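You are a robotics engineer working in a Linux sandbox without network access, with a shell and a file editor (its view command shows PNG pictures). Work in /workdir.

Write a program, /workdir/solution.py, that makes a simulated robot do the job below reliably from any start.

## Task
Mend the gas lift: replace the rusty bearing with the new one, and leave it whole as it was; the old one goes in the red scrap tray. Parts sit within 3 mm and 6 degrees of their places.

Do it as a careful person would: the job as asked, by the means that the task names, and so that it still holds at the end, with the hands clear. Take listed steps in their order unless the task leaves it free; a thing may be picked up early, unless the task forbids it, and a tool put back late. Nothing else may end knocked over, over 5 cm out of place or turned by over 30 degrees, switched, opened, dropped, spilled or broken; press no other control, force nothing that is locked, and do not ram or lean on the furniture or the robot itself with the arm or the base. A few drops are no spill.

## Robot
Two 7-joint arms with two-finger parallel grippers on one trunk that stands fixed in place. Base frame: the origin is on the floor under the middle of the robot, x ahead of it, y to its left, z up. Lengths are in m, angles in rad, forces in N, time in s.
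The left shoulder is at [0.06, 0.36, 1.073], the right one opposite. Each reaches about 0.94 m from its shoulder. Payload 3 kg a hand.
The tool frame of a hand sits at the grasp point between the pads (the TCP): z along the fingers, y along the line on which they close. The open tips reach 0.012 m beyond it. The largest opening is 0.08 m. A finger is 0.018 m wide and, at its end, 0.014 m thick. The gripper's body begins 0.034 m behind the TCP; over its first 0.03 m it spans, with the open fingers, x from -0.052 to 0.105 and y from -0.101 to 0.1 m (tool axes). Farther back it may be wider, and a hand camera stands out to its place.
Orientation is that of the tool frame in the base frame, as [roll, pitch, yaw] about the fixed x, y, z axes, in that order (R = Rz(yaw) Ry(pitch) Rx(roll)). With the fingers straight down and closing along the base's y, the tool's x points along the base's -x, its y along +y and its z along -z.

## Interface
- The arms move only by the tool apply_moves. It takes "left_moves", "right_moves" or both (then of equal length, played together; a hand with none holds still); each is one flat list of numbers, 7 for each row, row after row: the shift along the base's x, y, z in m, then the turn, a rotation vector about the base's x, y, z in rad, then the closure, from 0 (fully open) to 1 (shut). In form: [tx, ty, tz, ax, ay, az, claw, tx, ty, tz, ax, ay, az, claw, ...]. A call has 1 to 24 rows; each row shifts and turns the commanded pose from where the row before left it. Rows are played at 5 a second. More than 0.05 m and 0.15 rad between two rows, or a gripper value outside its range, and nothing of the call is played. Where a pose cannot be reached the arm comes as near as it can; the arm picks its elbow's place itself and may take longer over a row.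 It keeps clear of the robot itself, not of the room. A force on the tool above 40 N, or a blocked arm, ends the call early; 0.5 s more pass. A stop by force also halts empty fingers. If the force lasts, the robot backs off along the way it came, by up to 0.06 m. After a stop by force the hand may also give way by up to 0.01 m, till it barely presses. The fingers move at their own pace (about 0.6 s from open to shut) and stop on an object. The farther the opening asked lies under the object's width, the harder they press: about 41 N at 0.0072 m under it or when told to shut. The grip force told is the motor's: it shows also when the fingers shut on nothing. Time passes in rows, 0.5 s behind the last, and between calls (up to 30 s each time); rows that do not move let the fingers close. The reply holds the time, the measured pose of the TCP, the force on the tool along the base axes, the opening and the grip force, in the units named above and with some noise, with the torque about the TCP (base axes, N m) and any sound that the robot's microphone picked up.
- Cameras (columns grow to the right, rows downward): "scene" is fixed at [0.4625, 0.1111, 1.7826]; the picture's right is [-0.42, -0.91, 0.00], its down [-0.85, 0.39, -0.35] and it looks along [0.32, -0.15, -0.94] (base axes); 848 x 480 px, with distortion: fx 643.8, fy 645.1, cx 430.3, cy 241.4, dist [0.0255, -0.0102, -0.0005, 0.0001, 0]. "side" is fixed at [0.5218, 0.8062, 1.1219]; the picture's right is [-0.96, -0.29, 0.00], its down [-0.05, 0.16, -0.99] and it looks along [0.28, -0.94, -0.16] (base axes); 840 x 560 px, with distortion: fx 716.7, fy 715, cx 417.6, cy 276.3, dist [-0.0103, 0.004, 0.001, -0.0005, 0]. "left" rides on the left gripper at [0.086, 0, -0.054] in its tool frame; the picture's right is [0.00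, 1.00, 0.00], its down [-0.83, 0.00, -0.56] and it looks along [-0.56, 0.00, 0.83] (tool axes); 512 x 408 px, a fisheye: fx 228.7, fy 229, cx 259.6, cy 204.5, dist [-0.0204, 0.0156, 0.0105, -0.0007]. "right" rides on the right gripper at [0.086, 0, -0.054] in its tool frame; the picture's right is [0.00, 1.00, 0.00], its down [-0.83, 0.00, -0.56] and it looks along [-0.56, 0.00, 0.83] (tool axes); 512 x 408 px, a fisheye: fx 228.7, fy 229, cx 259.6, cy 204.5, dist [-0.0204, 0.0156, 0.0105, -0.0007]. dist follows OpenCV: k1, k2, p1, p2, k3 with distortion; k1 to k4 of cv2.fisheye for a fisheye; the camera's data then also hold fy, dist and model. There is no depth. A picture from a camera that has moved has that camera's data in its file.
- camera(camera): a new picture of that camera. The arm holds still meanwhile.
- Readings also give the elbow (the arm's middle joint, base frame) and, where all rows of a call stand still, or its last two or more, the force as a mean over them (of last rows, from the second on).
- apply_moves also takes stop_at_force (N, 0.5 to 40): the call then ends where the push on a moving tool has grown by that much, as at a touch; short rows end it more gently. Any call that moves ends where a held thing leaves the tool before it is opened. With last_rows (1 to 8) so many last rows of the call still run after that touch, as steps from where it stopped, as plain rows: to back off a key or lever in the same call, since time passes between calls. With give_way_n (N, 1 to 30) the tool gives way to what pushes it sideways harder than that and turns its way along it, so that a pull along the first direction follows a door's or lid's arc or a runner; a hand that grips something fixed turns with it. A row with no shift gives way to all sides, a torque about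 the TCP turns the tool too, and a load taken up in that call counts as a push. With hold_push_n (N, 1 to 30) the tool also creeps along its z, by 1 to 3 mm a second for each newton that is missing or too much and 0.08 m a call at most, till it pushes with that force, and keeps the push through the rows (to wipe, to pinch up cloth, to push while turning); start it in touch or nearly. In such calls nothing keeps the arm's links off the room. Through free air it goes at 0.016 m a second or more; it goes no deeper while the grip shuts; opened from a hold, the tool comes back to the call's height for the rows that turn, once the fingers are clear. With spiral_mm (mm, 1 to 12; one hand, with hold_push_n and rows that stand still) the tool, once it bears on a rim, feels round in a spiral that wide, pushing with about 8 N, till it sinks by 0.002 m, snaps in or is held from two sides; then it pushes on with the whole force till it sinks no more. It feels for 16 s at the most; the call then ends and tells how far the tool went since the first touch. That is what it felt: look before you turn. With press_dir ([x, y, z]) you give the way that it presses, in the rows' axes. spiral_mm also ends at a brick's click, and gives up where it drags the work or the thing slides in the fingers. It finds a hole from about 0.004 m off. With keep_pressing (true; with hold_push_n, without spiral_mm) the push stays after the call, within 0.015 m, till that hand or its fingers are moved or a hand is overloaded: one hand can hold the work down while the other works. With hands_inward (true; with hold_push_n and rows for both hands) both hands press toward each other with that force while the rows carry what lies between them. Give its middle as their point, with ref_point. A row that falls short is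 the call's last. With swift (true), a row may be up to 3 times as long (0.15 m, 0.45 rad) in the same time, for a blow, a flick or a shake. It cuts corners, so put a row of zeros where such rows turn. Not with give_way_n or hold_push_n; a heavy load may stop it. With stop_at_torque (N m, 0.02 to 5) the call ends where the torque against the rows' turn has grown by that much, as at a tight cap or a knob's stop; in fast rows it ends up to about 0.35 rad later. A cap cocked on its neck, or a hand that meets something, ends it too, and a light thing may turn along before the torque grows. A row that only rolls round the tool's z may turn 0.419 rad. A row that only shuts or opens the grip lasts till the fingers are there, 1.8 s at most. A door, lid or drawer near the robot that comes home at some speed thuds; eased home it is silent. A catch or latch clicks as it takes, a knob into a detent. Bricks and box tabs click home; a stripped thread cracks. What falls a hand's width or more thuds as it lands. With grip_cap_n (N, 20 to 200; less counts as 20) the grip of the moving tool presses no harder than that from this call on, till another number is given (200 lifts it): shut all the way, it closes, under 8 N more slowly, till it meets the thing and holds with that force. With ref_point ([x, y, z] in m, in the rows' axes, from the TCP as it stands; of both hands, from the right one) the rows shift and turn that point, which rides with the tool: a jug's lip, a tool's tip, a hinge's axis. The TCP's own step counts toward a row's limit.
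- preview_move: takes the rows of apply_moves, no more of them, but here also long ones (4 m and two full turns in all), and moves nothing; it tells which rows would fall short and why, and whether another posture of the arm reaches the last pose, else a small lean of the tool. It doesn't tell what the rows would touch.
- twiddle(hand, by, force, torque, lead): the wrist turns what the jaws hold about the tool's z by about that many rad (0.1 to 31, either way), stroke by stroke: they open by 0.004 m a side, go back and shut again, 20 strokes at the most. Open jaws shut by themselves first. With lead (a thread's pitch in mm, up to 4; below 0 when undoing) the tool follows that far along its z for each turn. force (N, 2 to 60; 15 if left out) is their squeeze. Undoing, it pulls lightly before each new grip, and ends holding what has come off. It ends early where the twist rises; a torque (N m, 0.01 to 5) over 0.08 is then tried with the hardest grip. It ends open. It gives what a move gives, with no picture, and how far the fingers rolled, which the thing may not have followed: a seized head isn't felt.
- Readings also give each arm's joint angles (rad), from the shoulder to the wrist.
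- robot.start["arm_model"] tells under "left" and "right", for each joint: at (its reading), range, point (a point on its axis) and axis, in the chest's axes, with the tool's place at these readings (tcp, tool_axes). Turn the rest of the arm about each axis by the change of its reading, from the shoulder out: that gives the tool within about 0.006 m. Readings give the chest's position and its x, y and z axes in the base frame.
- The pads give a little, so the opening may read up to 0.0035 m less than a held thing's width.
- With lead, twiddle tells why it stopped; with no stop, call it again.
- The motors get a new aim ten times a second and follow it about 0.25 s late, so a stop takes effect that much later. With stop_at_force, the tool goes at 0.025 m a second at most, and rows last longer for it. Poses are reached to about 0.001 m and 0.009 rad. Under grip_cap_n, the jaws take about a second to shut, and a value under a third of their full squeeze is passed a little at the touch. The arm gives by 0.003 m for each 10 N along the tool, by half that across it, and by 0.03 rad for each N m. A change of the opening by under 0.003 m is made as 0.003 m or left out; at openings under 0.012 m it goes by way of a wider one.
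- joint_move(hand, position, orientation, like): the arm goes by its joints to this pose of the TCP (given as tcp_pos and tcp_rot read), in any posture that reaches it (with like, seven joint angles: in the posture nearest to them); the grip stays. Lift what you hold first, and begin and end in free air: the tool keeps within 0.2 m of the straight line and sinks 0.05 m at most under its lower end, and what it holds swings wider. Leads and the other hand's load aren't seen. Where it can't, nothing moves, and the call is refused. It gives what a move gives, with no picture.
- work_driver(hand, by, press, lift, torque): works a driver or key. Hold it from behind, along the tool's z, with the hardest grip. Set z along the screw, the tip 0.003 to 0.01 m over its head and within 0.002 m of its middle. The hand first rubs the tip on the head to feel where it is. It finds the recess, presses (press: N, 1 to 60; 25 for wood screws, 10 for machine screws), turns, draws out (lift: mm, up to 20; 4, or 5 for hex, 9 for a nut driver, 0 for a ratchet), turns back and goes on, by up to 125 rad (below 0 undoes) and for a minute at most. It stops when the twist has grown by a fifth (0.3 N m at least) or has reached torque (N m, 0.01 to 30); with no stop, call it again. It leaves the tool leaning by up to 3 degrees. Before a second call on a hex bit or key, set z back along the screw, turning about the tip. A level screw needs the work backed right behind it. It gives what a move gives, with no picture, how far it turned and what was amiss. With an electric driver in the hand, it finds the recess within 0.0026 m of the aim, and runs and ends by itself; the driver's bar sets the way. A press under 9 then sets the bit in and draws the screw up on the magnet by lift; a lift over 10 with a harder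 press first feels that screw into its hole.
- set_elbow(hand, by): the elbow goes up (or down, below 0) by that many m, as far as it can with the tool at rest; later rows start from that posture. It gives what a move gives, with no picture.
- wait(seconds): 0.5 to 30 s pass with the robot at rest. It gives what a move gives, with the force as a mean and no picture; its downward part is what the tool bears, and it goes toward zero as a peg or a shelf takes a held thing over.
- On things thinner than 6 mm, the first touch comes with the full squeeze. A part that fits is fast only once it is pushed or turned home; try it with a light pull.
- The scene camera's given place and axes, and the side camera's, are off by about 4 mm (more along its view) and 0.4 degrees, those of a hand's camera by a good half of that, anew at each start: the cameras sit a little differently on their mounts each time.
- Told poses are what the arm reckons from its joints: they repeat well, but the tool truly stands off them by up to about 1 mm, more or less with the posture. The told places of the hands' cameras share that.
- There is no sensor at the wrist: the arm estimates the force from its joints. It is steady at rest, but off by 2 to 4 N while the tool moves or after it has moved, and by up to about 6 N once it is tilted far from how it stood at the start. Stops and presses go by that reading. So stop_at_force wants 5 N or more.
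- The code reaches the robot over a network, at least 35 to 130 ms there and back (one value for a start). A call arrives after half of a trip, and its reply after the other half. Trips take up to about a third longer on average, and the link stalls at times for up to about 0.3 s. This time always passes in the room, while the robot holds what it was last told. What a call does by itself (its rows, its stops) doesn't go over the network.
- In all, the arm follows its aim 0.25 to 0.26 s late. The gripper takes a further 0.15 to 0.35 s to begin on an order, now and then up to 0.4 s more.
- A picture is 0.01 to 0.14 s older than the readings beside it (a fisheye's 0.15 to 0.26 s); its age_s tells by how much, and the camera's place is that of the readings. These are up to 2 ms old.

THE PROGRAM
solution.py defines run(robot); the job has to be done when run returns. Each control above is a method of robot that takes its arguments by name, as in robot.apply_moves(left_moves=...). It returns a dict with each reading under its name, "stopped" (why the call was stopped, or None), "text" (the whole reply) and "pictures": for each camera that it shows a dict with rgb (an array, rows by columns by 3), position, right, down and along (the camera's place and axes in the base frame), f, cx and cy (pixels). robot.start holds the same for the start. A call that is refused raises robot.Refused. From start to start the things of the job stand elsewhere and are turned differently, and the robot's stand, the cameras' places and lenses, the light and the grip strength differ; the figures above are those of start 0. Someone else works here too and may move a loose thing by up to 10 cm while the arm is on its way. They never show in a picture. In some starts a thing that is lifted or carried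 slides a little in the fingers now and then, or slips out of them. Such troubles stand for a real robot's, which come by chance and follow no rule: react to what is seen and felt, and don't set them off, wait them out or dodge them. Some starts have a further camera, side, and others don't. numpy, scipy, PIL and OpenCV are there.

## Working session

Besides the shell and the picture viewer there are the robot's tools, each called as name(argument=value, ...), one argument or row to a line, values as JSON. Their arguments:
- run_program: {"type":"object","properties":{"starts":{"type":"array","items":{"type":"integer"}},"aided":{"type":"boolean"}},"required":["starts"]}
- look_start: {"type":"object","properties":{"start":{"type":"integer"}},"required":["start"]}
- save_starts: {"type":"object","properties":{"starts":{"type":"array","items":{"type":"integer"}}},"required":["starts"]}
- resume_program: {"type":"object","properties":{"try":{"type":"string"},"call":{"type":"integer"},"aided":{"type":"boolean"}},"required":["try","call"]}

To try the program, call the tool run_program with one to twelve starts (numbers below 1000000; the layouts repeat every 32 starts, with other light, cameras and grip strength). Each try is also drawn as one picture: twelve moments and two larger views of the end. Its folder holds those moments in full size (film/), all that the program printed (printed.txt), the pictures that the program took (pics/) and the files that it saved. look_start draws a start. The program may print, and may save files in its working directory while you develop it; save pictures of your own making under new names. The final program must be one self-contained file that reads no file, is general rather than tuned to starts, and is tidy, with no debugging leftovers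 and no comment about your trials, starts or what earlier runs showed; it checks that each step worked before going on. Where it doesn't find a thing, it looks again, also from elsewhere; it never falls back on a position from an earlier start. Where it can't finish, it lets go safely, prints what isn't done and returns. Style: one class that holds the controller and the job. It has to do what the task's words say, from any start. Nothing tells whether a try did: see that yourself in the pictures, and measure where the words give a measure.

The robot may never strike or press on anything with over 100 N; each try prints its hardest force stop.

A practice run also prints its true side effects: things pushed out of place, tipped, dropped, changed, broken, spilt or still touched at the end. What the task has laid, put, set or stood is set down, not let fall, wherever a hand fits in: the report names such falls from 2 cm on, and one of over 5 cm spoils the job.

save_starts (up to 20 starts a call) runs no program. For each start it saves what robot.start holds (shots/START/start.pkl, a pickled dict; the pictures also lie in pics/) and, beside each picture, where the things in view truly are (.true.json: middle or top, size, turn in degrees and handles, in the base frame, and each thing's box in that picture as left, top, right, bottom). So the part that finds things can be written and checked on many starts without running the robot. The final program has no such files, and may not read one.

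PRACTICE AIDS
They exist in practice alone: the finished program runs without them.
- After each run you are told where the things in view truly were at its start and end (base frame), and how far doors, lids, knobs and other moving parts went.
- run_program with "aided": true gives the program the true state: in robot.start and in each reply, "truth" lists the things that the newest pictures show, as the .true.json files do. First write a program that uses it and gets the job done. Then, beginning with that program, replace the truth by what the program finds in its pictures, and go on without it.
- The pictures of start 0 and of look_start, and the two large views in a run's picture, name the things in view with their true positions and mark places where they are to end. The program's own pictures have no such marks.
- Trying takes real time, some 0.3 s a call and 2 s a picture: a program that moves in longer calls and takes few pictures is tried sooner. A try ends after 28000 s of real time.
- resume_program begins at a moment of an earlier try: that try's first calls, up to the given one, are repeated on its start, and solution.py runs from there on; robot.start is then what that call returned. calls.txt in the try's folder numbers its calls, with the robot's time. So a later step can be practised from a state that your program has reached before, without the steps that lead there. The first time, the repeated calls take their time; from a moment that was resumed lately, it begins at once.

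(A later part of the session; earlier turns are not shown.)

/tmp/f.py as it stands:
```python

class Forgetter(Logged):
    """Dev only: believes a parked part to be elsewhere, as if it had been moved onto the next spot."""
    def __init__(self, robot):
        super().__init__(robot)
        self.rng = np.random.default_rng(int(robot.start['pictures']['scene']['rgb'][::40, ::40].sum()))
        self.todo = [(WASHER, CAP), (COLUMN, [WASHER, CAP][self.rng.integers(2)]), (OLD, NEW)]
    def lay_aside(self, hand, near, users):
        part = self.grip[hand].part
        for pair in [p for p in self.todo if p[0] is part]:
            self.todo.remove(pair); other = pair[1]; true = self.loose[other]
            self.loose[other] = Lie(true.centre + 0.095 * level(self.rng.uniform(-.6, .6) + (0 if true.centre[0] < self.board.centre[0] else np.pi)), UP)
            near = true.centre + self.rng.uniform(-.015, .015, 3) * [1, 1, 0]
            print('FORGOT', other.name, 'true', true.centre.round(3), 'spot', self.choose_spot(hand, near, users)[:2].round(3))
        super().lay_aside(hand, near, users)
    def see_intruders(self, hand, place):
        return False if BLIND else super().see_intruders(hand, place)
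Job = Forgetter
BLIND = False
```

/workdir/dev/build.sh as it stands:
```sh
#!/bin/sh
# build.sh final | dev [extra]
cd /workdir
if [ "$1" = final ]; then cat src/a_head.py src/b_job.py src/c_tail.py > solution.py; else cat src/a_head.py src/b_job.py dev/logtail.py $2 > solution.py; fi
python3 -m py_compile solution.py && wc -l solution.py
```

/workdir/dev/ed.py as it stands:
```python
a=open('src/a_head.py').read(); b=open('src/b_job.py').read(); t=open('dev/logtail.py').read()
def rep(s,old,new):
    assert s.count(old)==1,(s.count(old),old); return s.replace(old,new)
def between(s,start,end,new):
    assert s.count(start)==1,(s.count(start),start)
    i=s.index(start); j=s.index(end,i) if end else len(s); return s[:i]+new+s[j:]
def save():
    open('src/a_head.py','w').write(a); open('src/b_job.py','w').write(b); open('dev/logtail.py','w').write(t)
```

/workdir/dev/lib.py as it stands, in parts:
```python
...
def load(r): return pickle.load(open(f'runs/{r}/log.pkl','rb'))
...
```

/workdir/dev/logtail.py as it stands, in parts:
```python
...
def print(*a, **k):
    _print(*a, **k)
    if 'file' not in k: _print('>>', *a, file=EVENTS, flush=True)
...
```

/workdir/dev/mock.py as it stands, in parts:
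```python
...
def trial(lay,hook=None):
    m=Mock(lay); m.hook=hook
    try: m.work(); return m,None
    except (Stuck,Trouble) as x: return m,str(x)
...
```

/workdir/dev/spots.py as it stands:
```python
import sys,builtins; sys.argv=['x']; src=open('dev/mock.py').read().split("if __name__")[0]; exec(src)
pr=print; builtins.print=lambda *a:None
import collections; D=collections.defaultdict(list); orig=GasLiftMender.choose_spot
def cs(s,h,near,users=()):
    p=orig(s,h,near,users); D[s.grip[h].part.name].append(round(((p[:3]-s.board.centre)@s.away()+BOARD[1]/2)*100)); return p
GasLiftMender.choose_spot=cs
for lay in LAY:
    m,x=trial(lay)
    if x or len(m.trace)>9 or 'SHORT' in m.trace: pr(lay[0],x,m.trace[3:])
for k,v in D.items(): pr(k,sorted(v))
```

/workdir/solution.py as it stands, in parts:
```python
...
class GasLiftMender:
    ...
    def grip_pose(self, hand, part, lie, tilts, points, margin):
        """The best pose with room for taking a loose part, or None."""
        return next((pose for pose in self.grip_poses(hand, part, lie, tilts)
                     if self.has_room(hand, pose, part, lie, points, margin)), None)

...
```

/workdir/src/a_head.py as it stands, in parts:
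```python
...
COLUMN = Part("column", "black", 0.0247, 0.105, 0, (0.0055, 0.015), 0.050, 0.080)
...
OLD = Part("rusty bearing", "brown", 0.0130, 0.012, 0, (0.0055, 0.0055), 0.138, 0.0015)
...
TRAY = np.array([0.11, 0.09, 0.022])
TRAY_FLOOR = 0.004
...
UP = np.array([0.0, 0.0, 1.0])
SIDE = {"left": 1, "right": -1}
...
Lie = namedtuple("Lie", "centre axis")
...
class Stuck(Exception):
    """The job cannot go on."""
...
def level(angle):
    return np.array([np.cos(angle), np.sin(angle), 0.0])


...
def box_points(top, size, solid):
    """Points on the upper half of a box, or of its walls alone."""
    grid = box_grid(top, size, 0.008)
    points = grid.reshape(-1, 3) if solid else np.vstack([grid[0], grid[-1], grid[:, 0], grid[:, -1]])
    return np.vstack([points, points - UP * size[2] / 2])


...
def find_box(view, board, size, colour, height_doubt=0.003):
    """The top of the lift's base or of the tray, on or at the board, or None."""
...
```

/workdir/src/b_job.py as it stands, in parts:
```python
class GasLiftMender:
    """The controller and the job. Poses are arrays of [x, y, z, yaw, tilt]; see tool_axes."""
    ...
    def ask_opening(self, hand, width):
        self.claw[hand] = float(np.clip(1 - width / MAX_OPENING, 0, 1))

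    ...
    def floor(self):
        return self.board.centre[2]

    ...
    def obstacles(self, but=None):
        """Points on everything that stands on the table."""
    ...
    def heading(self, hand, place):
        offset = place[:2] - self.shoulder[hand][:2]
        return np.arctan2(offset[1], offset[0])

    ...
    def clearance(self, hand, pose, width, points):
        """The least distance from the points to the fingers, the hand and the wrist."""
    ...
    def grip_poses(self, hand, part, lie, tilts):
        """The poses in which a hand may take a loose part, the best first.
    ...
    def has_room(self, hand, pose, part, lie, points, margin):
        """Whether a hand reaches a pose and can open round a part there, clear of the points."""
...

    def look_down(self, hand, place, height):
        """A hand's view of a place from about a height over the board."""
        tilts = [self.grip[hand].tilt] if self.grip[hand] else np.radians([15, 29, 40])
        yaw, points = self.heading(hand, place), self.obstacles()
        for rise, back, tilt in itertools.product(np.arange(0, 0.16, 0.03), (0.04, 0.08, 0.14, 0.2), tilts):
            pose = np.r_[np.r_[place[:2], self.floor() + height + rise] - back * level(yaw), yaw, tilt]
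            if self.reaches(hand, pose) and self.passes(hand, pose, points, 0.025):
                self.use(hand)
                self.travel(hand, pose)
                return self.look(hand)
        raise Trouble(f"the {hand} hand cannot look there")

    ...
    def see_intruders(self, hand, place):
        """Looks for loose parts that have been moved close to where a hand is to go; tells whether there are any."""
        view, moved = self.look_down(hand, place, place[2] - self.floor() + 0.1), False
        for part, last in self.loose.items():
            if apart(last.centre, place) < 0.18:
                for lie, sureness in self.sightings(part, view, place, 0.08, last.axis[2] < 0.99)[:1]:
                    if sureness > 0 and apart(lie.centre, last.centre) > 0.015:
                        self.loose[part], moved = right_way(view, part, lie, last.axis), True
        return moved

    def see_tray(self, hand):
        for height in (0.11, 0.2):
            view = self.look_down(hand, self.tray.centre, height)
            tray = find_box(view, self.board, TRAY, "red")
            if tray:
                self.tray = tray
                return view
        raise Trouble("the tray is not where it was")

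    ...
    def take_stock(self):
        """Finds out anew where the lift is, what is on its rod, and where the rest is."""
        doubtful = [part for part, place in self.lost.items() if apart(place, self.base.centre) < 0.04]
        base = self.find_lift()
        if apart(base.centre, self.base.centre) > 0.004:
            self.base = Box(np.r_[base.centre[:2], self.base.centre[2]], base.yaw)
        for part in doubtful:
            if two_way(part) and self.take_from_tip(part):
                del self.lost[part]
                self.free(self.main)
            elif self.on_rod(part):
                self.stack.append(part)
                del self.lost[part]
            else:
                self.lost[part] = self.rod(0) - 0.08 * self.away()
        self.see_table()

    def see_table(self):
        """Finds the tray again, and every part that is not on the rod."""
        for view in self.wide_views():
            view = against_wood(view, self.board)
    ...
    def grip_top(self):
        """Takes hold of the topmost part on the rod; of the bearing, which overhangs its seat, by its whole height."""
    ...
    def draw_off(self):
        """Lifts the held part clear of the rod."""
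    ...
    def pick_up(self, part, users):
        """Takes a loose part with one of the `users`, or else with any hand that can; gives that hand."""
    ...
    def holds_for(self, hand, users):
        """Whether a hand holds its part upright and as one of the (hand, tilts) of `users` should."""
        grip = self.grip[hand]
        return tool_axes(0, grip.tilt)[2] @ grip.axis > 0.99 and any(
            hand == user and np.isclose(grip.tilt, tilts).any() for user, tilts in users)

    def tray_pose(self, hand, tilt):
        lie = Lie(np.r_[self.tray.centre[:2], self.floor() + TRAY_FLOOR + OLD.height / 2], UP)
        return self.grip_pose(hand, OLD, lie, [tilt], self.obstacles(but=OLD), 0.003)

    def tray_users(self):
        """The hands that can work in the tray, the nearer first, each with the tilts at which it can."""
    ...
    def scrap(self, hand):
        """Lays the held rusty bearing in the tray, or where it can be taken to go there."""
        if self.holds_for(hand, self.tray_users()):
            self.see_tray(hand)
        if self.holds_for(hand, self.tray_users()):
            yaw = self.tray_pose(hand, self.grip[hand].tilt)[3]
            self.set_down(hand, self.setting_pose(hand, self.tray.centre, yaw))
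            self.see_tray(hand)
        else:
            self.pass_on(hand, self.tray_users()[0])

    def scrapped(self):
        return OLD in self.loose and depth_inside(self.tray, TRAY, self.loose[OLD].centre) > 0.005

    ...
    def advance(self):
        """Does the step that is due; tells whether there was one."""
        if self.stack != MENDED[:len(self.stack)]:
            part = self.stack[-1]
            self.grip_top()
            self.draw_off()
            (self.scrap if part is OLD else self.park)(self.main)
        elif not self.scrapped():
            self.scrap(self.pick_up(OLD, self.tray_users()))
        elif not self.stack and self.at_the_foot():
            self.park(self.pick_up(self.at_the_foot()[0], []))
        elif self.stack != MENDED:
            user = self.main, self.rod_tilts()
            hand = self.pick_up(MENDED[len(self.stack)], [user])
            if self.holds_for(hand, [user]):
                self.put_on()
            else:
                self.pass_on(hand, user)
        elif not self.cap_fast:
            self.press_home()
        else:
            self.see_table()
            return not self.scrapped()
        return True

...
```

```bash
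cd /workdir && cp dev/src_v2/b_job.py src/b_job.py && python3 - <<'EOF'
exec(open('dev/ed.py').read())
b=rep(b,'''    def look_down(self, hand, place, height):
        """A hand's view of a place from about a height over the board."""
''','''    def look_down(self, hand, place, height, short=0.04):
        """A hand's view of a place from about a height over the board, and at least `short` of the place."""
''')
b=rep(b,'''        for rise, back, tilt in itertools.product(np.arange(0, 0.16, 0.03), (0.04, 0.08, 0.14, 0.2), tilts):
            pose = np.r_[np.r_[place[:2], self.floor() + height + rise] - back * level(yaw), yaw, tilt]
''','''        for rise, back, tilt in itertools.product(np.arange(0, 0.16, 0.03), (0, 0.04, 0.1, 0.16), tilts):
            pose = np.r_[np.r_[place[:2], self.floor() + height + rise] - (short + back) * level(yaw), yaw, tilt]
''')
b=rep(b,'''        view, moved = self.look_down(hand, place, place[2] - self.floor() + 0.1), False
''','''        rise, short = (0.1, 0.04) if self.grip[hand].part is COLUMN else (0.08, 0)
        view, moved = self.look_down(hand, place, place[2] - self.floor() + rise, short), False
''')
b=rep(b,'''            view = self.look_down(hand, self.tray.centre, height)
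            tray = find_box(view, self.board, TRAY, "red")
            if tray:
                self.tray = tray
                return view
''','''            tray = find_box(self.look_down(hand, self.tray.centre, height), self.board, TRAY, "red")
            if tray:
                self.tray = tray
                return
''')
b=rep(b,'''        if self.holds_for(hand, self.tray_users()):
            self.see_tray(hand)
        if self.holds_for(hand, self.tray_users()):
''','''        if self.holds_for(hand, self.tray_users()):
''')
b=rep(b,'''            part = self.stack[-1]
            self.grip_top()
            self.draw_off()
            (self.scrap if part is OLD else self.park)(self.main)
        elif not self.scrapped():
            self.scrap(self.pick_up(OLD, self.tray_users()))
''','''            part = self.stack[-1]
            if part is OLD and self.main in dict(self.tray_users()):
                self.see_tray(self.main)
            self.grip_top()
            self.draw_off()
            (self.scrap if part is OLD else self.park)(self.main)
        elif OLD in self.loose and not self.scrapped():
            self.see_tray(self.tray_users()[0][0])
            self.scrap(self.pick_up(OLD, self.tray_users()))
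''')
b=rep(b,'''            self.see_table()
            return not self.scrapped()
''','''            self.see_table()
            if OLD in self.lost:
                raise Stuck(f"the {OLD.name} is not to be found within reach")
            return not self.scrapped()
''')
b=rep(b,'''    def see_tray(self, hand):
''','''    def see_tray(self, hand):
        self.ask_opening(hand, 0.06)
''')
save()
EOF
python3 dev/spots.py | head -4 | cut -c1-200; dev/build.sh dev /tmp/f.py
```

```text
20 None ['rus:l-23/14', 'rus:r24/14', 'new:r-83/0', 'new:l-35/14', 'col:l-11/14', 'was:l-13/14', 'cap:l-12/14']
25 None ['rus:l-24/14', 'rus:r26/14', 'new:r12/14', 'new:l-35/14', 'col:l-8/14', 'was:l-15/14', 'cap:l-13/14']
cap [11, 12, 12, 12, 13, 13, 13, 13, 13, 13, 13, 13, 13, 13, 13, 13, 13, 13, 13, 13, 13, 13, 13, 13, 13, 13, 13, 13, 13, 13, 13, 16]
washer [6, 6, 6, 7, 7, 7, 7, 7, 7, 7, 7, 7, 7, 7, 7, 7, 7, 7, 7, 7, 7, 7, 7, 7, 7, 7, 7, 7, 7, 7, 9, 20]
1512 solution.py
```

run_program(
  starts=[3,5,25],
  aided=true,
)

```text
start 3: the program ran to its end; ended at 418 s after 321 calls; force stops 0; side effects: none; picture: runs/036_start3/film.png
truly, at the start (base frame, m): clamped gas cylinder middle [0.764, 0.148, 0.834], turned -65.0 degrees; new bearing middle [0.715, -0.048, 0.755], turned -108.0 degrees; lift column middle [0.764, 0.148, 0.851], turned -65.0 degrees; nylon washer middle [0.764, 0.148, 0.908], turned -65.0 degrees; retaining cap middle [0.764, 0.148, 0.921], turned -65.0 degrees; red scrap tray top [0.786, -0.12, 0.753], turned -92.0 degrees
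truly, at the end (base frame, m): clamped gas cylinder middle [0.764, 0.148, 0.834], turned -65.0 degrees; new bearing middle [0.764, 0.149, 0.893], turned -91.0 degrees; lift column middle [0.765, 0.148, 0.851], turned -59.0 degrees; nylon washer middle [0.764, 0.148, 0.908], turned -65.0 degrees; retaining cap middle [0.764, 0.148, 0.921], turned 53.0 degrees; rusty bearing middle [0.786, -0.121, 0.759], turned -91.0 degrees; red scrap tray top [0.787, -0.12, 0.753], turned -92.0 degrees
FORGOT cap true [0.767 0.312 0.757] spot [0.767 0.322]
FORGOT cap true [0.767 0.312 0.757] spot [0.777 0.301]
FORGOT new bearing true [ 0.715 -0.051  0.755] spot [ 0.693 -0.043]
Trying again: stopped in row 4 (left hand): the held thing left the tool; the commanded pose is now the measured one
Trying again: the left arm would fall short
Trying again: the left arm would fall short
The gas lift is mended, and the rusty bearing is in the tray.
END 418.3 cpu 6

start 5: the program ran to its end; ended at 273 s after 207 calls; force stops 0; side effects: none; picture: runs/036_start5/film.png
truly, at the start (base frame, m): clamped gas cylinder middle [0.749, 0.125, 0.834], turned -130.0 degrees; new bearing middle [0.65, -0.061, 0.755], turned -48.0 degrees; lift column middle [0.749, 0.125, 0.851], turned -130.0 degrees; nylon washer middle [0.749, 0.125, 0.908], turned -130.0 degrees; retaining cap middle [0.749, 0.125, 0.921], turned -130.0 degrees; red scrap tray top [0.759, -0.079, 0.753], turned -92.0 degrees
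truly, at the end (base frame, m): clamped gas cylinder middle [0.749, 0.125, 0.834], turned -130.0 degrees; new bearing middle [0.749, 0.125, 0.893], turned -23.0 degrees; lift column middle [0.749, 0.125, 0.851], turned -124.0 degrees; nylon washer middle [0.749, 0.125, 0.908], turned -128.0 degrees; retaining cap middle [0.749, 0.125, 0.921], turned -128.0 degrees; rusty bearing middle [0.759, -0.076, 0.759], turned -141.0 degrees; red scrap tray top [0.756, -0.083, 0.753], turned -92.0 degrees
FORGOT cap true [0.744 0.288 0.756] spot [0.733 0.288]
FORGOT washer true [0.681 0.291 0.752] spot [0.672 0.301]
The gas lift is mended, and the rusty bearing is in the tray.
END 273.0 cpu 3

start 25: the program ran to its end; ended at 316 s after 267 calls; force stops 0; side effects: none; picture: runs/036_start25/film.png
truly, at the start (base frame, m): clamped gas cylinder middle [0.761, 0.041, 0.834], turned -118.0 degrees; new bearing middle [0.696, -0.22, 0.755], turned 51.0 degrees; lift column middle [0.761, 0.041, 0.851], turned -118.0 degrees; nylon washer middle [0.761, 0.041, 0.908], turned -118.0 degrees; retaining cap middle [0.761, 0.041, 0.921], turned -118.0 degrees; red scrap tray top [0.763, -0.132, 0.753], turned -176.0 degrees
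truly, at the end (base frame, m): clamped gas cylinder middle [0.761, 0.041, 0.834], turned -118.0 degrees; new bearing middle [0.762, 0.041, 0.893], turned 74.0 degrees; lift column middle [0.761, 0.041, 0.851], turned -118.0 degrees; nylon washer middle [0.761, 0.04, 0.908], turned -118.0 degrees; retaining cap middle [0.761, 0.041, 0.921], turned -117.0 degrees; rusty bearing middle [0.764, -0.133, 0.759], turned -125.0 degrees; red scrap tray top [0.764, -0.131, 0.753], turned -176.0 degrees
FORGOT cap true [0.725 0.199 0.756] spot [0.725 0.199]
FORGOT washer true [0.664 0.198 0.752] spot [0.654 0.186]
FORGOT new bearing true [ 0.702 -0.219  0.754] spot [ 0.648 -0.22 ]
The gas lift is mended, and the rusty bearing is in the tray.
END 316.1 cpu 4
```

```bash
cd /workdir && grep -n "tray\|rusty" -A2 runs/036_start5/events.txt | grep -v "^--" | cut -c1-150 | head -14; python3 - <<'EOF'
import pickle
L=pickle.load(open('runs/036_start5/log.pkl','rb')); last=None
for e in L:
    t=e['truth'].get('red scrap tray'); k=t and (t['top'],t['yaw'])
    if k!=last: print(e['n'],e['tag'],k); last=k
EOF
grep -n "held thing left the tool; the commanded pose is now the m" -A22 runs/036_start3/events.txt | cut -c1-190
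```

```text
32:  [99 t=123] tray left [ 0.7607 -0.0784  0.7689] [ 1.7  0.6 15.9]
33-  [104 t=132] lower -0.9 calls 1
34:  [104 t=132] shut left rusty bearing [0.751  0.1256 0.8948] [-19.  15.]
35-  [106 t=135] set_down left [ 0.7605 -0.0783  0.7663] [-32.  15.]
36-  [110 t=141] lower 0.4 calls 1
37:  [114 t=145] spot rusty bearing 0.03 True [0.2] [ 0.7608 -0.0759  0.7584] [0. 0. 1.] err [ 1.8  0.1 -0.6] tilt 0
38:  [119 t=148] tray left [ 0.7583 -0.0825  0.7689] [ 2.3  0.5 15.9]
39-  [124 t=152] spot new bearing 0.03 True [0.13] [ 0.6521 -0.0606  0.7544] [0. 0. 1.] err [ 2.1  0.4 -0.6] tilt 0
40-  [126 t=156] lower 0.3 calls 1
63:>> The gas lift is mended, and the rusty bearing is in the tray.
64-  [207 t=273] FREE {'left': None, 'right': None} [0.4205 0.4404 1.0937] [ 0.4208 -0.4392  1.0913]
65->> END 273.0 cpu 3
8 wide_views ([0.759, -0.079, 0.753], -92.0)
114 see_loose ([0.756, -0.083, 0.753], -92.0)
60:>> Trying again: stopped in row 4 (left hand): the held thing left the tool; the commanded pose is now the measured one
61-  [183 t=235] FREE {'left': 'column', 'right': None} [0.7989 0.3398 0.9602] [ 0.4201 -0.4418  1.0927]
62-  [199 t=254] spot column 0.1 True [0.25, -0.19, -0.25] [0.8051 0.3413 0.8017] [0. 0. 1.] err [ 0.1 -0.7  0.7] tilt 0
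63-  [204 t=259] spot column 0.03 True [0.36] [0.8053 0.3419 0.8017] [0. 0. 1.] err [ 0.3 -0.1  0.7] tilt 0
64-  [206 t=264] lower -0.6 calls 1
65-  [206 t=264] shut left column [0.8053 0.3419 0.8431] [-2. 15.]
66-  [208 t=267] put_on column [-9.7 -0.  39.8]
67-  [219 t=285] on_rod column True calls 4
68-  [224 t=290] spot washer 0.03 True [0.26] [0.7168 0.3526 0.7532] [0. 0. 1.] err [ 0.8 -0.4  0.2] tilt 0
69-  [226 t=295] lower -0.4 calls 1
70-  [226 t=295] shut left washer [0.7168 0.3526 0.7639] [-1. 15.]
71-  [228 t=297] put_on washer [-2.  -0.  10.2]
72-  [238 t=309] on_rod washer True calls 4
73-   preview_move left hand would fall short: row 8, 9, 10, 11 (row 8: the arm is stretched; short by 0.005 m and 0.122 rad; another posture of the arm reaches the last pose)
74->> Trying again: the left arm would fall short
75-  [240 t=312] FREE {'left': None, 'right': None} [0.7634 0.1482 0.9589] [ 0.42   -0.4416  1.0926]
76-  [254 t=332] spot cap 0.03 True [0.31, -0.21, -0.48] [0.8221 0.2632 0.7572] [0. 0. 1.] err [ 2.1 -0.8  0.2] tilt 0
77-  [256 t=336] lower -0.2 calls 1
78-  [256 t=336] shut left cap [0.8221 0.2632 0.7639] [263.  15.]
79-  [258 t=339] put_on cap [-3.2 -0.   6. ]
80-   preview_move left hand would fall short: row 4, 5, 6 (row 4: the arm is stretched; short by 0.011 m and 0.436 rad; another posture of the arm reaches the last pose)
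81->> Trying again: the left arm would fall short
82-  [260 t=341] FREE {'left': 'cap', 'right': None} [0.8204 0.2615 0.7886] [ 0.42   -0.4416  1.0926]
```

```bash
cd /workdir && cat > dev/trayroom.py <<'EOF'
import sys,builtins; sys.argv=['x']; src=open('dev/mock.py').read().split("if __name__")[0]; exec(src)
pr=print; builtins.print=lambda *a:None
R=[]; orig=GasLiftMender.scrap
def sc(s,h):
    if s.holds_for(h,s.tray_users()):
        p=s.tray_pose(h,s.grip[h].tilt); pts=box_points(s.tray,TRAY,False)
        R.append('%d:%s%.0f/%.0f'%(cur,h[0],np.degrees(SIDE[h]*(p[3]-s.heading(h,p))),1000*s.clearance(h,p,.042,pts)))
    orig(s,h)
GasLiftMender.scrap=sc
for lay in LAY:
    cur=int(lay[0]); m,x=trial(lay)
    if x or 'SHORT' in m.trace: pr(lay[0],x,m.trace[3:])
pr(' '.join(R))
EOF
python3 dev/trayroom.py; python3 - <<'EOF'
exec(open('dev/ed.py').read())
b=between(b,'''    def tray_pose(self, hand, tilt):''','''    def tray_users''','''    def tray_pose(self, hand, tilt):
        """The pose for work in the middle of the tray, well clear of its walls if that can be, or None."""
        lie = Lie(np.r_[self.tray.centre[:2], self.floor() + TRAY_FLOOR + OLD.height / 2], UP)
        poses, points = self.grip_poses(hand, OLD, lie, [tilt]), self.obstacles(but=OLD)
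        return next((pose for margin, count in ((0.014, 5), (0.009, 7), (0.003, None)) for pose in poses[:count]
                     if self.has_room(hand, pose, OLD, lie, points, margin)), None)

''')
save()
EOF
python3 dev/trayroom.py
```

```text
Traceback (most recent call last):
  File "/workdir/dev/trayroom.py", line 11, in <module>
    cur=int(lay[0]); m,x=trial(lay)
  File "<string>", line 55, in trial
  File "<string>", line 23, in __init__
TypeError: 'list' object is not callable
Traceback (most recent call last):
  File "/workdir/dev/trayroom.py", line 11, in <module>
    cur=int(lay[0]); m,x=trial(lay)
  File "<string>", line 55, in trial
  File "<string>", line 23, in __init__
TypeError: 'list' object is not callable
```

```bash
cd /workdir && sed -i 's/\bR\b/ROOM/g' dev/trayroom.py && python3 dev/trayroom.py && cp src/b_job.py /tmp/new_b.py && sed -i 's/((0.014, 5), (0.009, 7), (0.003, None))/((0.003, None),)/' src/b_job.py && python3 dev/trayroom.py; cp /tmp/new_b.py src/b_job.py
```

```text
0:r-0/3 1:r-0/6 2:r-0/7 3:r-0/6 4:l0/7 5:l0/8 6:r-0/7 7:r-0/6 8:r-0/6 9:r-0/6 10:r-0/6 11:l0/8 12:r-0/6 13:l-15/6 14:r-0/7 15:r-0/6 16:l0/8 17:l0/7 18:r-0/6 19:r-0/4 20:r-0/6 21:r-0/6 22:r-0/6 23:r-0/6 24:r-0/6 25:r15/3 26:l15/3 27:l-15/3 28:r-0/3 29:r-0/5 30:r-0/6 31:r-0/6
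0:r-0/3 1:r-0/6 2:r-0/7 3:r-0/6 4:l0/7 5:l0/8 6:r-0/7 7:r-0/6 8:r-0/6 9:r-0/6 10:r-0/6 11:l0/8 12:r-0/6 13:l-15/6 14:r-0/7 15:r-0/6 16:l0/8 17:l0/7 18:r-0/6 19:r-0/4 20:r-0/6 21:r-0/6 22:r-0/6 23:r-0/6 24:r-0/6 25:r15/3 26:l15/3 27:l-15/3 28:r-0/3 29:r-0/5 30:r-0/6 31:r-0/6
```

```bash
cd /workdir && python3 - <<'EOF'
exec(open('dev/ed.py').read())
b=between(b,'''    def tray_pose(self, hand, tilt):''','''    def tray_users''','''    def tray_pose(self, hand, tilt):
        lie = Lie(np.r_[self.tray.centre[:2], self.floor() + TRAY_FLOOR + OLD.height / 2], UP)
        return self.grip_pose(hand, OLD, lie, [tilt], self.obstacles(but=OLD), 0.003)

''')
save()
EOF
dev/build.sh final && awk 'length > 120 {print FILENAME": "FNR": "length}' solution.py; md5sum solution.py; cp solution.py dev/final_v3.py; diff dev/final_v2.py solution.py | grep -c '^[<>]'
```

```text
1410 solution.py
528c630066eba01a8af6f28d78d87873  solution.py
26
```

run_program(
  starts=[64018,64053,64087,64120,64154,64187,64221,64254,64259,64293,64328,64363],
)

```text
start 64018: the program ran to its end; ended at 300 s after 237 calls; force stops 0; side effects: none; picture: runs/037_start64018/film.png
truly, at the start (base frame, m): clamped gas cylinder middle [0.772, 0.072, 0.834], turned -98.0 degrees; new bearing middle [0.66, -0.145, 0.755], turned 70.0 degrees; lift column middle [0.772, 0.072, 0.851], turned -98.0 degrees; nylon washer middle [0.772, 0.072, 0.908], turned -98.0 degrees; retaining cap middle [0.772, 0.072, 0.921], turned -98.0 degrees; red scrap tray top [0.755, -0.127, 0.753], turned -89.0 degrees; scrap tray middle [0.755, -0.127, 0.76], turned -89.0 degrees
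truly, at the end (base frame, m): clamped gas cylinder middle [0.772, 0.073, 0.834], turned -98.0 degrees; new bearing middle [0.772, 0.073, 0.893], turned 86.0 degrees; lift column middle [0.773, 0.073, 0.851], turned -97.0 degrees; nylon washer middle [0.772, 0.072, 0.908], turned -95.0 degrees; retaining cap middle [0.772, 0.073, 0.921], turned -97.0 degrees; rusty bearing middle [0.754, -0.126, 0.759], turned -101.0 degrees; red scrap tray top [0.756, -0.127, 0.753], turned -89.0 degrees
The gas lift is mended, and the rusty bearing is in the tray.

start 64053: the program ran to its end; ended at 312 s after 245 calls; force stops 0; side effects: none; picture: runs/037_start64053/film.png
truly, at the start (base frame, m): clamped gas cylinder middle [0.813, 0.226, 0.834], turned -48.0 degrees; new bearing middle [0.773, 0.04, 0.755], turned -112.0 degrees; lift column middle [0.813, 0.226, 0.851], turned -48.0 degrees; nylon washer middle [0.813, 0.226, 0.908], turned -48.0 degrees; retaining cap middle [0.813, 0.226, 0.921], turned -48.0 degrees; red scrap tray top [0.814, -0.054, 0.753], turned -89.0 degrees
truly, at the end (base frame, m): clamped gas cylinder middle [0.813, 0.226, 0.834], turned -48.0 degrees; new bearing middle [0.813, 0.226, 0.893], turned -83.0 degrees; lift column middle [0.813, 0.226, 0.851], turned -51.0 degrees; nylon washer middle [0.812, 0.226, 0.908], turned -48.0 degrees; retaining cap middle [0.813, 0.226, 0.921], turned -48.0 degrees; rusty bearing middle [0.814, -0.054, 0.759], turned -52.0 degrees; red scrap tray top [0.815, -0.054, 0.753], turned -89.0 degrees
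The gas lift is mended, and the rusty bearing is in the tray.

start 64087: the program ran to its end; ended at 315 s after 247 calls; force stops 0; side effects: none; picture: runs/037_start64087/film.png
truly, at the start (base frame, m): clamped gas cylinder middle [0.707, 0.2, 0.834], turned -108.0 degrees; new bearing middle [0.675, -0.104, 0.755], turned 67.0 degrees; lift column middle [0.707, 0.2, 0.851], turned -108.0 degrees; nylon washer middle [0.707, 0.2, 0.908], turned -108.0 degrees; retaining cap middle [0.707, 0.2, 0.921], turned -108.0 degrees; red scrap tray top [0.778, -0.084, 0.753], turned -87.0 degrees
truly, at the end (base frame, m): clamped gas cylinder middle [0.708, 0.2, 0.834], turned -108.0 degrees; new bearing middle [0.708, 0.2, 0.893], turned 93.0 degrees; lift column middle [0.707, 0.199, 0.851], turned -109.0 degrees; nylon washer middle [0.708, 0.2, 0.908], turned -108.0 degrees; retaining cap middle [0.708, 0.2, 0.921], turned -111.0 degrees; rusty bearing middle [0.779, -0.084, 0.759], turned -121.0 degrees; red scrap tray top [0.778, -0.083, 0.753], turned -87.0 degrees
The gas lift is mended, and the rusty bearing is in the tray.

start 64120: the program ran to its end; ended at 310 s after 234 calls; force stops 0; side effects: none; picture: runs/037_start64120/film.png
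truly, at the start (base frame, m): clamped gas cylinder middle [0.708, 0.088, 0.834], turned -87.0 degrees; new bearing middle [0.684, -0.066, 0.755], turned -167.0 degrees; lift column middle [0.708, 0.088, 0.851], turned -87.0 degrees; nylon washer middle [0.708, 0.088, 0.908], turned -87.0 degrees; retaining cap middle [0.708, 0.088, 0.921], turned -87.0 degrees; red scrap tray top [0.755, -0.153, 0.753], turned -92.0 degrees
truly, at the end (base frame, m): clamped gas cylinder middle [0.708, 0.088, 0.834], turned -87.0 degrees; new bearing middle [0.708, 0.088, 0.893], turned -156.0 degrees; lift column middle [0.708, 0.088, 0.851], turned -87.0 degrees; nylon washer middle [0.708, 0.088, 0.908], turned -88.0 degrees; retaining cap middle [0.708, 0.088, 0.921], turned -87.0 degrees; rusty bearing middle [0.756, -0.156, 0.759], turned -110.0 degrees; red scrap tray top [0.756, -0.157, 0.753], turned -92.0 degrees
The gas lift is mended, and the rusty bearing is in the tray.

start 64154: the program ran to its end; ended at 274 s after 216 calls; force stops 0; side effects: none; picture: runs/037_start64154/film.png
truly, at the start (base frame, m): clamped gas cylinder middle [0.712, 0.182, 0.834], turned -104.0 degrees; new bearing middle [0.666, -0.081, 0.755], turned -95.0 degrees; lift column middle [0.712, 0.182, 0.851], turned -104.0 degrees; nylon washer middle [0.712, 0.182, 0.908], turned -104.0 degrees; retaining cap middle [0.712, 0.182, 0.921], turned -104.0 degrees; red scrap tray top [0.767, 0.019, 0.753], turned 18.0 degrees
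truly, at the end (base frame, m): clamped gas cylinder middle [0.712, 0.182, 0.834], turned -104.0 degrees; new bearing middle [0.712, 0.182, 0.893], turned -74.0 degrees; lift column middle [0.712, 0.182, 0.851], turned -104.0 degrees; nylon washer middle [0.712, 0.182, 0.908], turned -44.0 degrees; retaining cap middle [0.712, 0.182, 0.921], turned -80.0 degrees; rusty bearing middle [0.766, 0.019, 0.759], turned -100.0 degrees; red scrap tray top [0.767, 0.015, 0.753], turned 18.0 degrees
Trying again: stopped in row 2 (left hand): the held thing left the tool; the commanded pose is now the measured one
The gas lift is mended, and the rusty bearing is in the tray.

start 64187: the program ran to its end; ended at 277 s after 205 calls; force stops 0; side effects: none; picture: runs/037_start64187/film.png
truly, at the start (base frame, m): clamped gas cylinder middle [0.766, 0.105, 0.834], turned -72.0 degrees; new bearing middle [0.659, -0.057, 0.755], turned -89.0 degrees; lift column middle [0.766, 0.105, 0.851], turned -72.0 degrees; nylon washer middle [0.766, 0.105, 0.908], turned -72.0 degrees; retaining cap middle [0.766, 0.105, 0.921], turned -72.0 degrees; red scrap tray top [0.659, -0.149, 0.753], turned 162.0 degrees; scrap tray middle [0.659, -0.149, 0.76], turned 162.0 degrees
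truly, at the end (base frame, m): clamped gas cylinder middle [0.766, 0.105, 0.834], turned -72.0 degrees; new bearing middle [0.767, 0.104, 0.893], turned -149.0 degrees; lift column middle [0.766, 0.104, 0.851], turned -70.0 degrees; nylon washer middle [0.767, 0.105, 0.908], turned -61.0 degrees; retaining cap middle [0.766, 0.105, 0.921], turned -71.0 degrees; rusty bearing middle [0.657, -0.148, 0.759], turned -92.0 degrees; red scrap tray top [0.659, -0.15, 0.753], turned 162.0 degrees
The gas lift is mended, and the rusty bearing is in the tray.

start 64221: the program ran to its end; ended at 326 s after 244 calls; force stops 0; side effects: none; picture: runs/037_start64221/film.png
truly, at the start (base frame, m): clamped gas cylinder middle [0.712, 0.069, 0.834], turned -82.0 degrees; new bearing middle [0.652, -0.128, 0.755], turned -174.0 degrees; lift column middle [0.712, 0.069, 0.851], turned -82.0 degrees; nylon washer middle [0.712, 0.069, 0.908], turned -82.0 degrees; retaining cap middle [0.712, 0.069, 0.921], turned -82.0 degrees; red scrap tray top [0.765, -0.115, 0.753], turned -90.0 degrees
truly, at the end (base frame, m): clamped gas cylinder middle [0.712, 0.069, 0.834], turned -82.0 degrees; new bearing middle [0.712, 0.069, 0.893], turned -166.0 degrees; lift column middle [0.712, 0.069, 0.851], turned -82.0 degrees; nylon washer middle [0.712, 0.069, 0.908], turned -82.0 degrees; retaining cap middle [0.712, 0.069, 0.921], turned -81.0 degrees; rusty bearing middle [0.764, -0.114, 0.759], turned -47.0 degrees; red scrap tray top [0.765, -0.115, 0.753], turned -90.0 degrees
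The gas lift is mended, and the rusty bearing is in the tray.

start 64254: the program ran to its end; ended at 313 s after 238 calls; force stops 0; side effects: none; picture: runs/037_start64254/film.png
truly, at the start (base frame, m): clamped gas cylinder middle [0.704, 0.147, 0.834], turned -78.0 degrees; new bearing middle [0.662, -0.115, 0.755], turned -94.0 degrees; lift column middle [0.704, 0.147, 0.851], turned -78.0 degrees; nylon washer middle [0.704, 0.147, 0.908], turned -78.0 degrees; retaining cap middle [0.704, 0.147, 0.921], turned -78.0 degrees; red scrap tray top [0.772, -0.148, 0.753], turned -90.0 degrees
truly, at the end (base frame, m): clamped gas cylinder middle [0.704, 0.147, 0.834], turned -78.0 degrees; new bearing middle [0.705, 0.147, 0.893], turned -73.0 degrees; lift column middle [0.705, 0.147, 0.851], turned -78.0 degrees; nylon washer middle [0.704, 0.147, 0.908], turned -79.0 degrees; retaining cap middle [0.704, 0.147, 0.921], turned -78.0 degrees; rusty bearing middle [0.771, -0.147, 0.759], turned -46.0 degrees; red scrap tray top [0.772, -0.148, 0.753], turned -90.0 degrees
The gas lift is mended, and the rusty bearing is in the tray.

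start 64259: the program ran to its end; ended at 303 s after 237 calls; force stops 0; side effects: none; picture: runs/037_start64259/film.png
truly, at the start (base frame, m): clamped gas cylinder middle [0.764, 0.148, 0.834], turned -65.0 degrees; new bearing middle [0.715, -0.048, 0.755], turned -108.0 degrees; lift column middle [0.764, 0.148, 0.851], turned -65.0 degrees; nylon washer middle [0.764, 0.148, 0.908], turned -65.0 degrees; retaining cap middle [0.764, 0.148, 0.921], turned -65.0 degrees; red scrap tray top [0.786, -0.12, 0.753], turned -92.0 degrees
truly, at the end (base frame, m): clamped gas cylinder middle [0.764, 0.148, 0.834], turned -65.0 degrees; new bearing middle [0.765, 0.148, 0.893], turned -90.0 degrees; lift column middle [0.765, 0.149, 0.851], turned -62.0 degrees; nylon washer middle [0.765, 0.148, 0.908], turned -64.0 degrees; retaining cap middle [0.764, 0.148, 0.921], turned -65.0 degrees; rusty bearing middle [0.787, -0.12, 0.759], turned -75.0 degrees; red scrap tray top [0.787, -0.119, 0.753], turned -92.0 degrees
The gas lift is mended, and the rusty bearing is in the tray.

start 64293: the program ran to its end; ended at 324 s after 238 calls; force stops 0; side effects: none; picture: runs/037_start64293/film.png
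truly, at the start (base frame, m): clamped gas cylinder middle [0.749, 0.125, 0.834], turned -130.0 degrees; new bearing middle [0.65, -0.061, 0.755], turned -48.0 degrees; lift column middle [0.749, 0.125, 0.851], turned -130.0 degrees; nylon washer middle [0.749, 0.125, 0.908], turned -130.0 degrees; retaining cap middle [0.749, 0.125, 0.921], turned -130.0 degrees; red scrap tray top [0.759, -0.079, 0.753], turned -92.0 degrees
truly, at the end (base frame, m): clamped gas cylinder middle [0.749, 0.125, 0.834], turned -130.0 degrees; new bearing middle [0.749, 0.124, 0.893], turned -19.0 degrees; lift column middle [0.748, 0.125, 0.851], turned -124.0 degrees; nylon washer middle [0.749, 0.124, 0.908], turned -129.0 degrees; retaining cap middle [0.749, 0.125, 0.921], turned -128.0 degrees; rusty bearing middle [0.759, -0.077, 0.759], turned -138.0 degrees; red scrap tray top [0.759, -0.079, 0.753], turned -92.0 degrees
The gas lift is mended, and the rusty bearing is in the tray.

start 64328: the program ran to its end; ended at 333 s after 269 calls; force stops 0; side effects: none; picture: runs/037_start64328/film.png
truly, at the start (base frame, m): clamped gas cylinder middle [0.763, 0.055, 0.834], turned -72.0 degrees; new bearing middle [0.678, -0.108, 0.755], turned -171.0 degrees; lift column middle [0.763, 0.055, 0.851], turned -72.0 degrees; nylon washer middle [0.763, 0.055, 0.908], turned -72.0 degrees; retaining cap middle [0.763, 0.055, 0.921], turned -72.0 degrees; red scrap tray top [0.78, -0.136, 0.753], turned -90.0 degrees
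truly, at the end (base frame, m): clamped gas cylinder middle [0.763, 0.055, 0.834], turned -72.0 degrees; new bearing middle [0.763, 0.055, 0.893], turned -157.0 degrees; lift column middle [0.763, 0.055, 0.851], turned -68.0 degrees; nylon washer middle [0.764, 0.055, 0.908], turned -69.0 degrees; retaining cap middle [0.763, 0.055, 0.921], turned -71.0 degrees; rusty bearing middle [0.778, -0.134, 0.759], turned -78.0 degrees; red scrap tray top [0.781, -0.135, 0.753], turned -90.0 degrees
The gas lift is mended, and the rusty bearing is in the tray.

start 64363: the program ran to its end; ended at 370 s after 265 calls; force stops 0; side effects: none; picture: runs/037_start64363/film.png
truly, at the start (base frame, m): clamped gas cylinder middle [0.745, 0.143, 0.834], turned -90.0 degrees; new bearing middle [0.675, -0.123, 0.755], turned -156.0 degrees; lift column middle [0.745, 0.143, 0.851], turned -90.0 degrees; nylon washer middle [0.745, 0.143, 0.908], turned -90.0 degrees; retaining cap middle [0.745, 0.143, 0.921], turned -90.0 degrees; red scrap tray top [0.699, -0.031, 0.753], turned 93.0 degrees
truly, at the end (base frame, m): clamped gas cylinder middle [0.745, 0.143, 0.834], turned -90.0 degrees; new bearing middle [0.744, 0.143, 0.893], turned -54.0 degrees; lift column middle [0.745, 0.142, 0.851], turned -92.0 degrees; nylon washer middle [0.744, 0.143, 0.908], turned -90.0 degrees; retaining cap middle [0.745, 0.143, 0.921], turned -2.0 degrees; rusty bearing middle [0.699, -0.029, 0.759], turned -103.0 degrees; red scrap tray top [0.699, -0.031, 0.753], turned 93.0 degrees
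Trying again: the cap is not where it was
The gas lift is mended, and the rusty bearing is in the tray.
```

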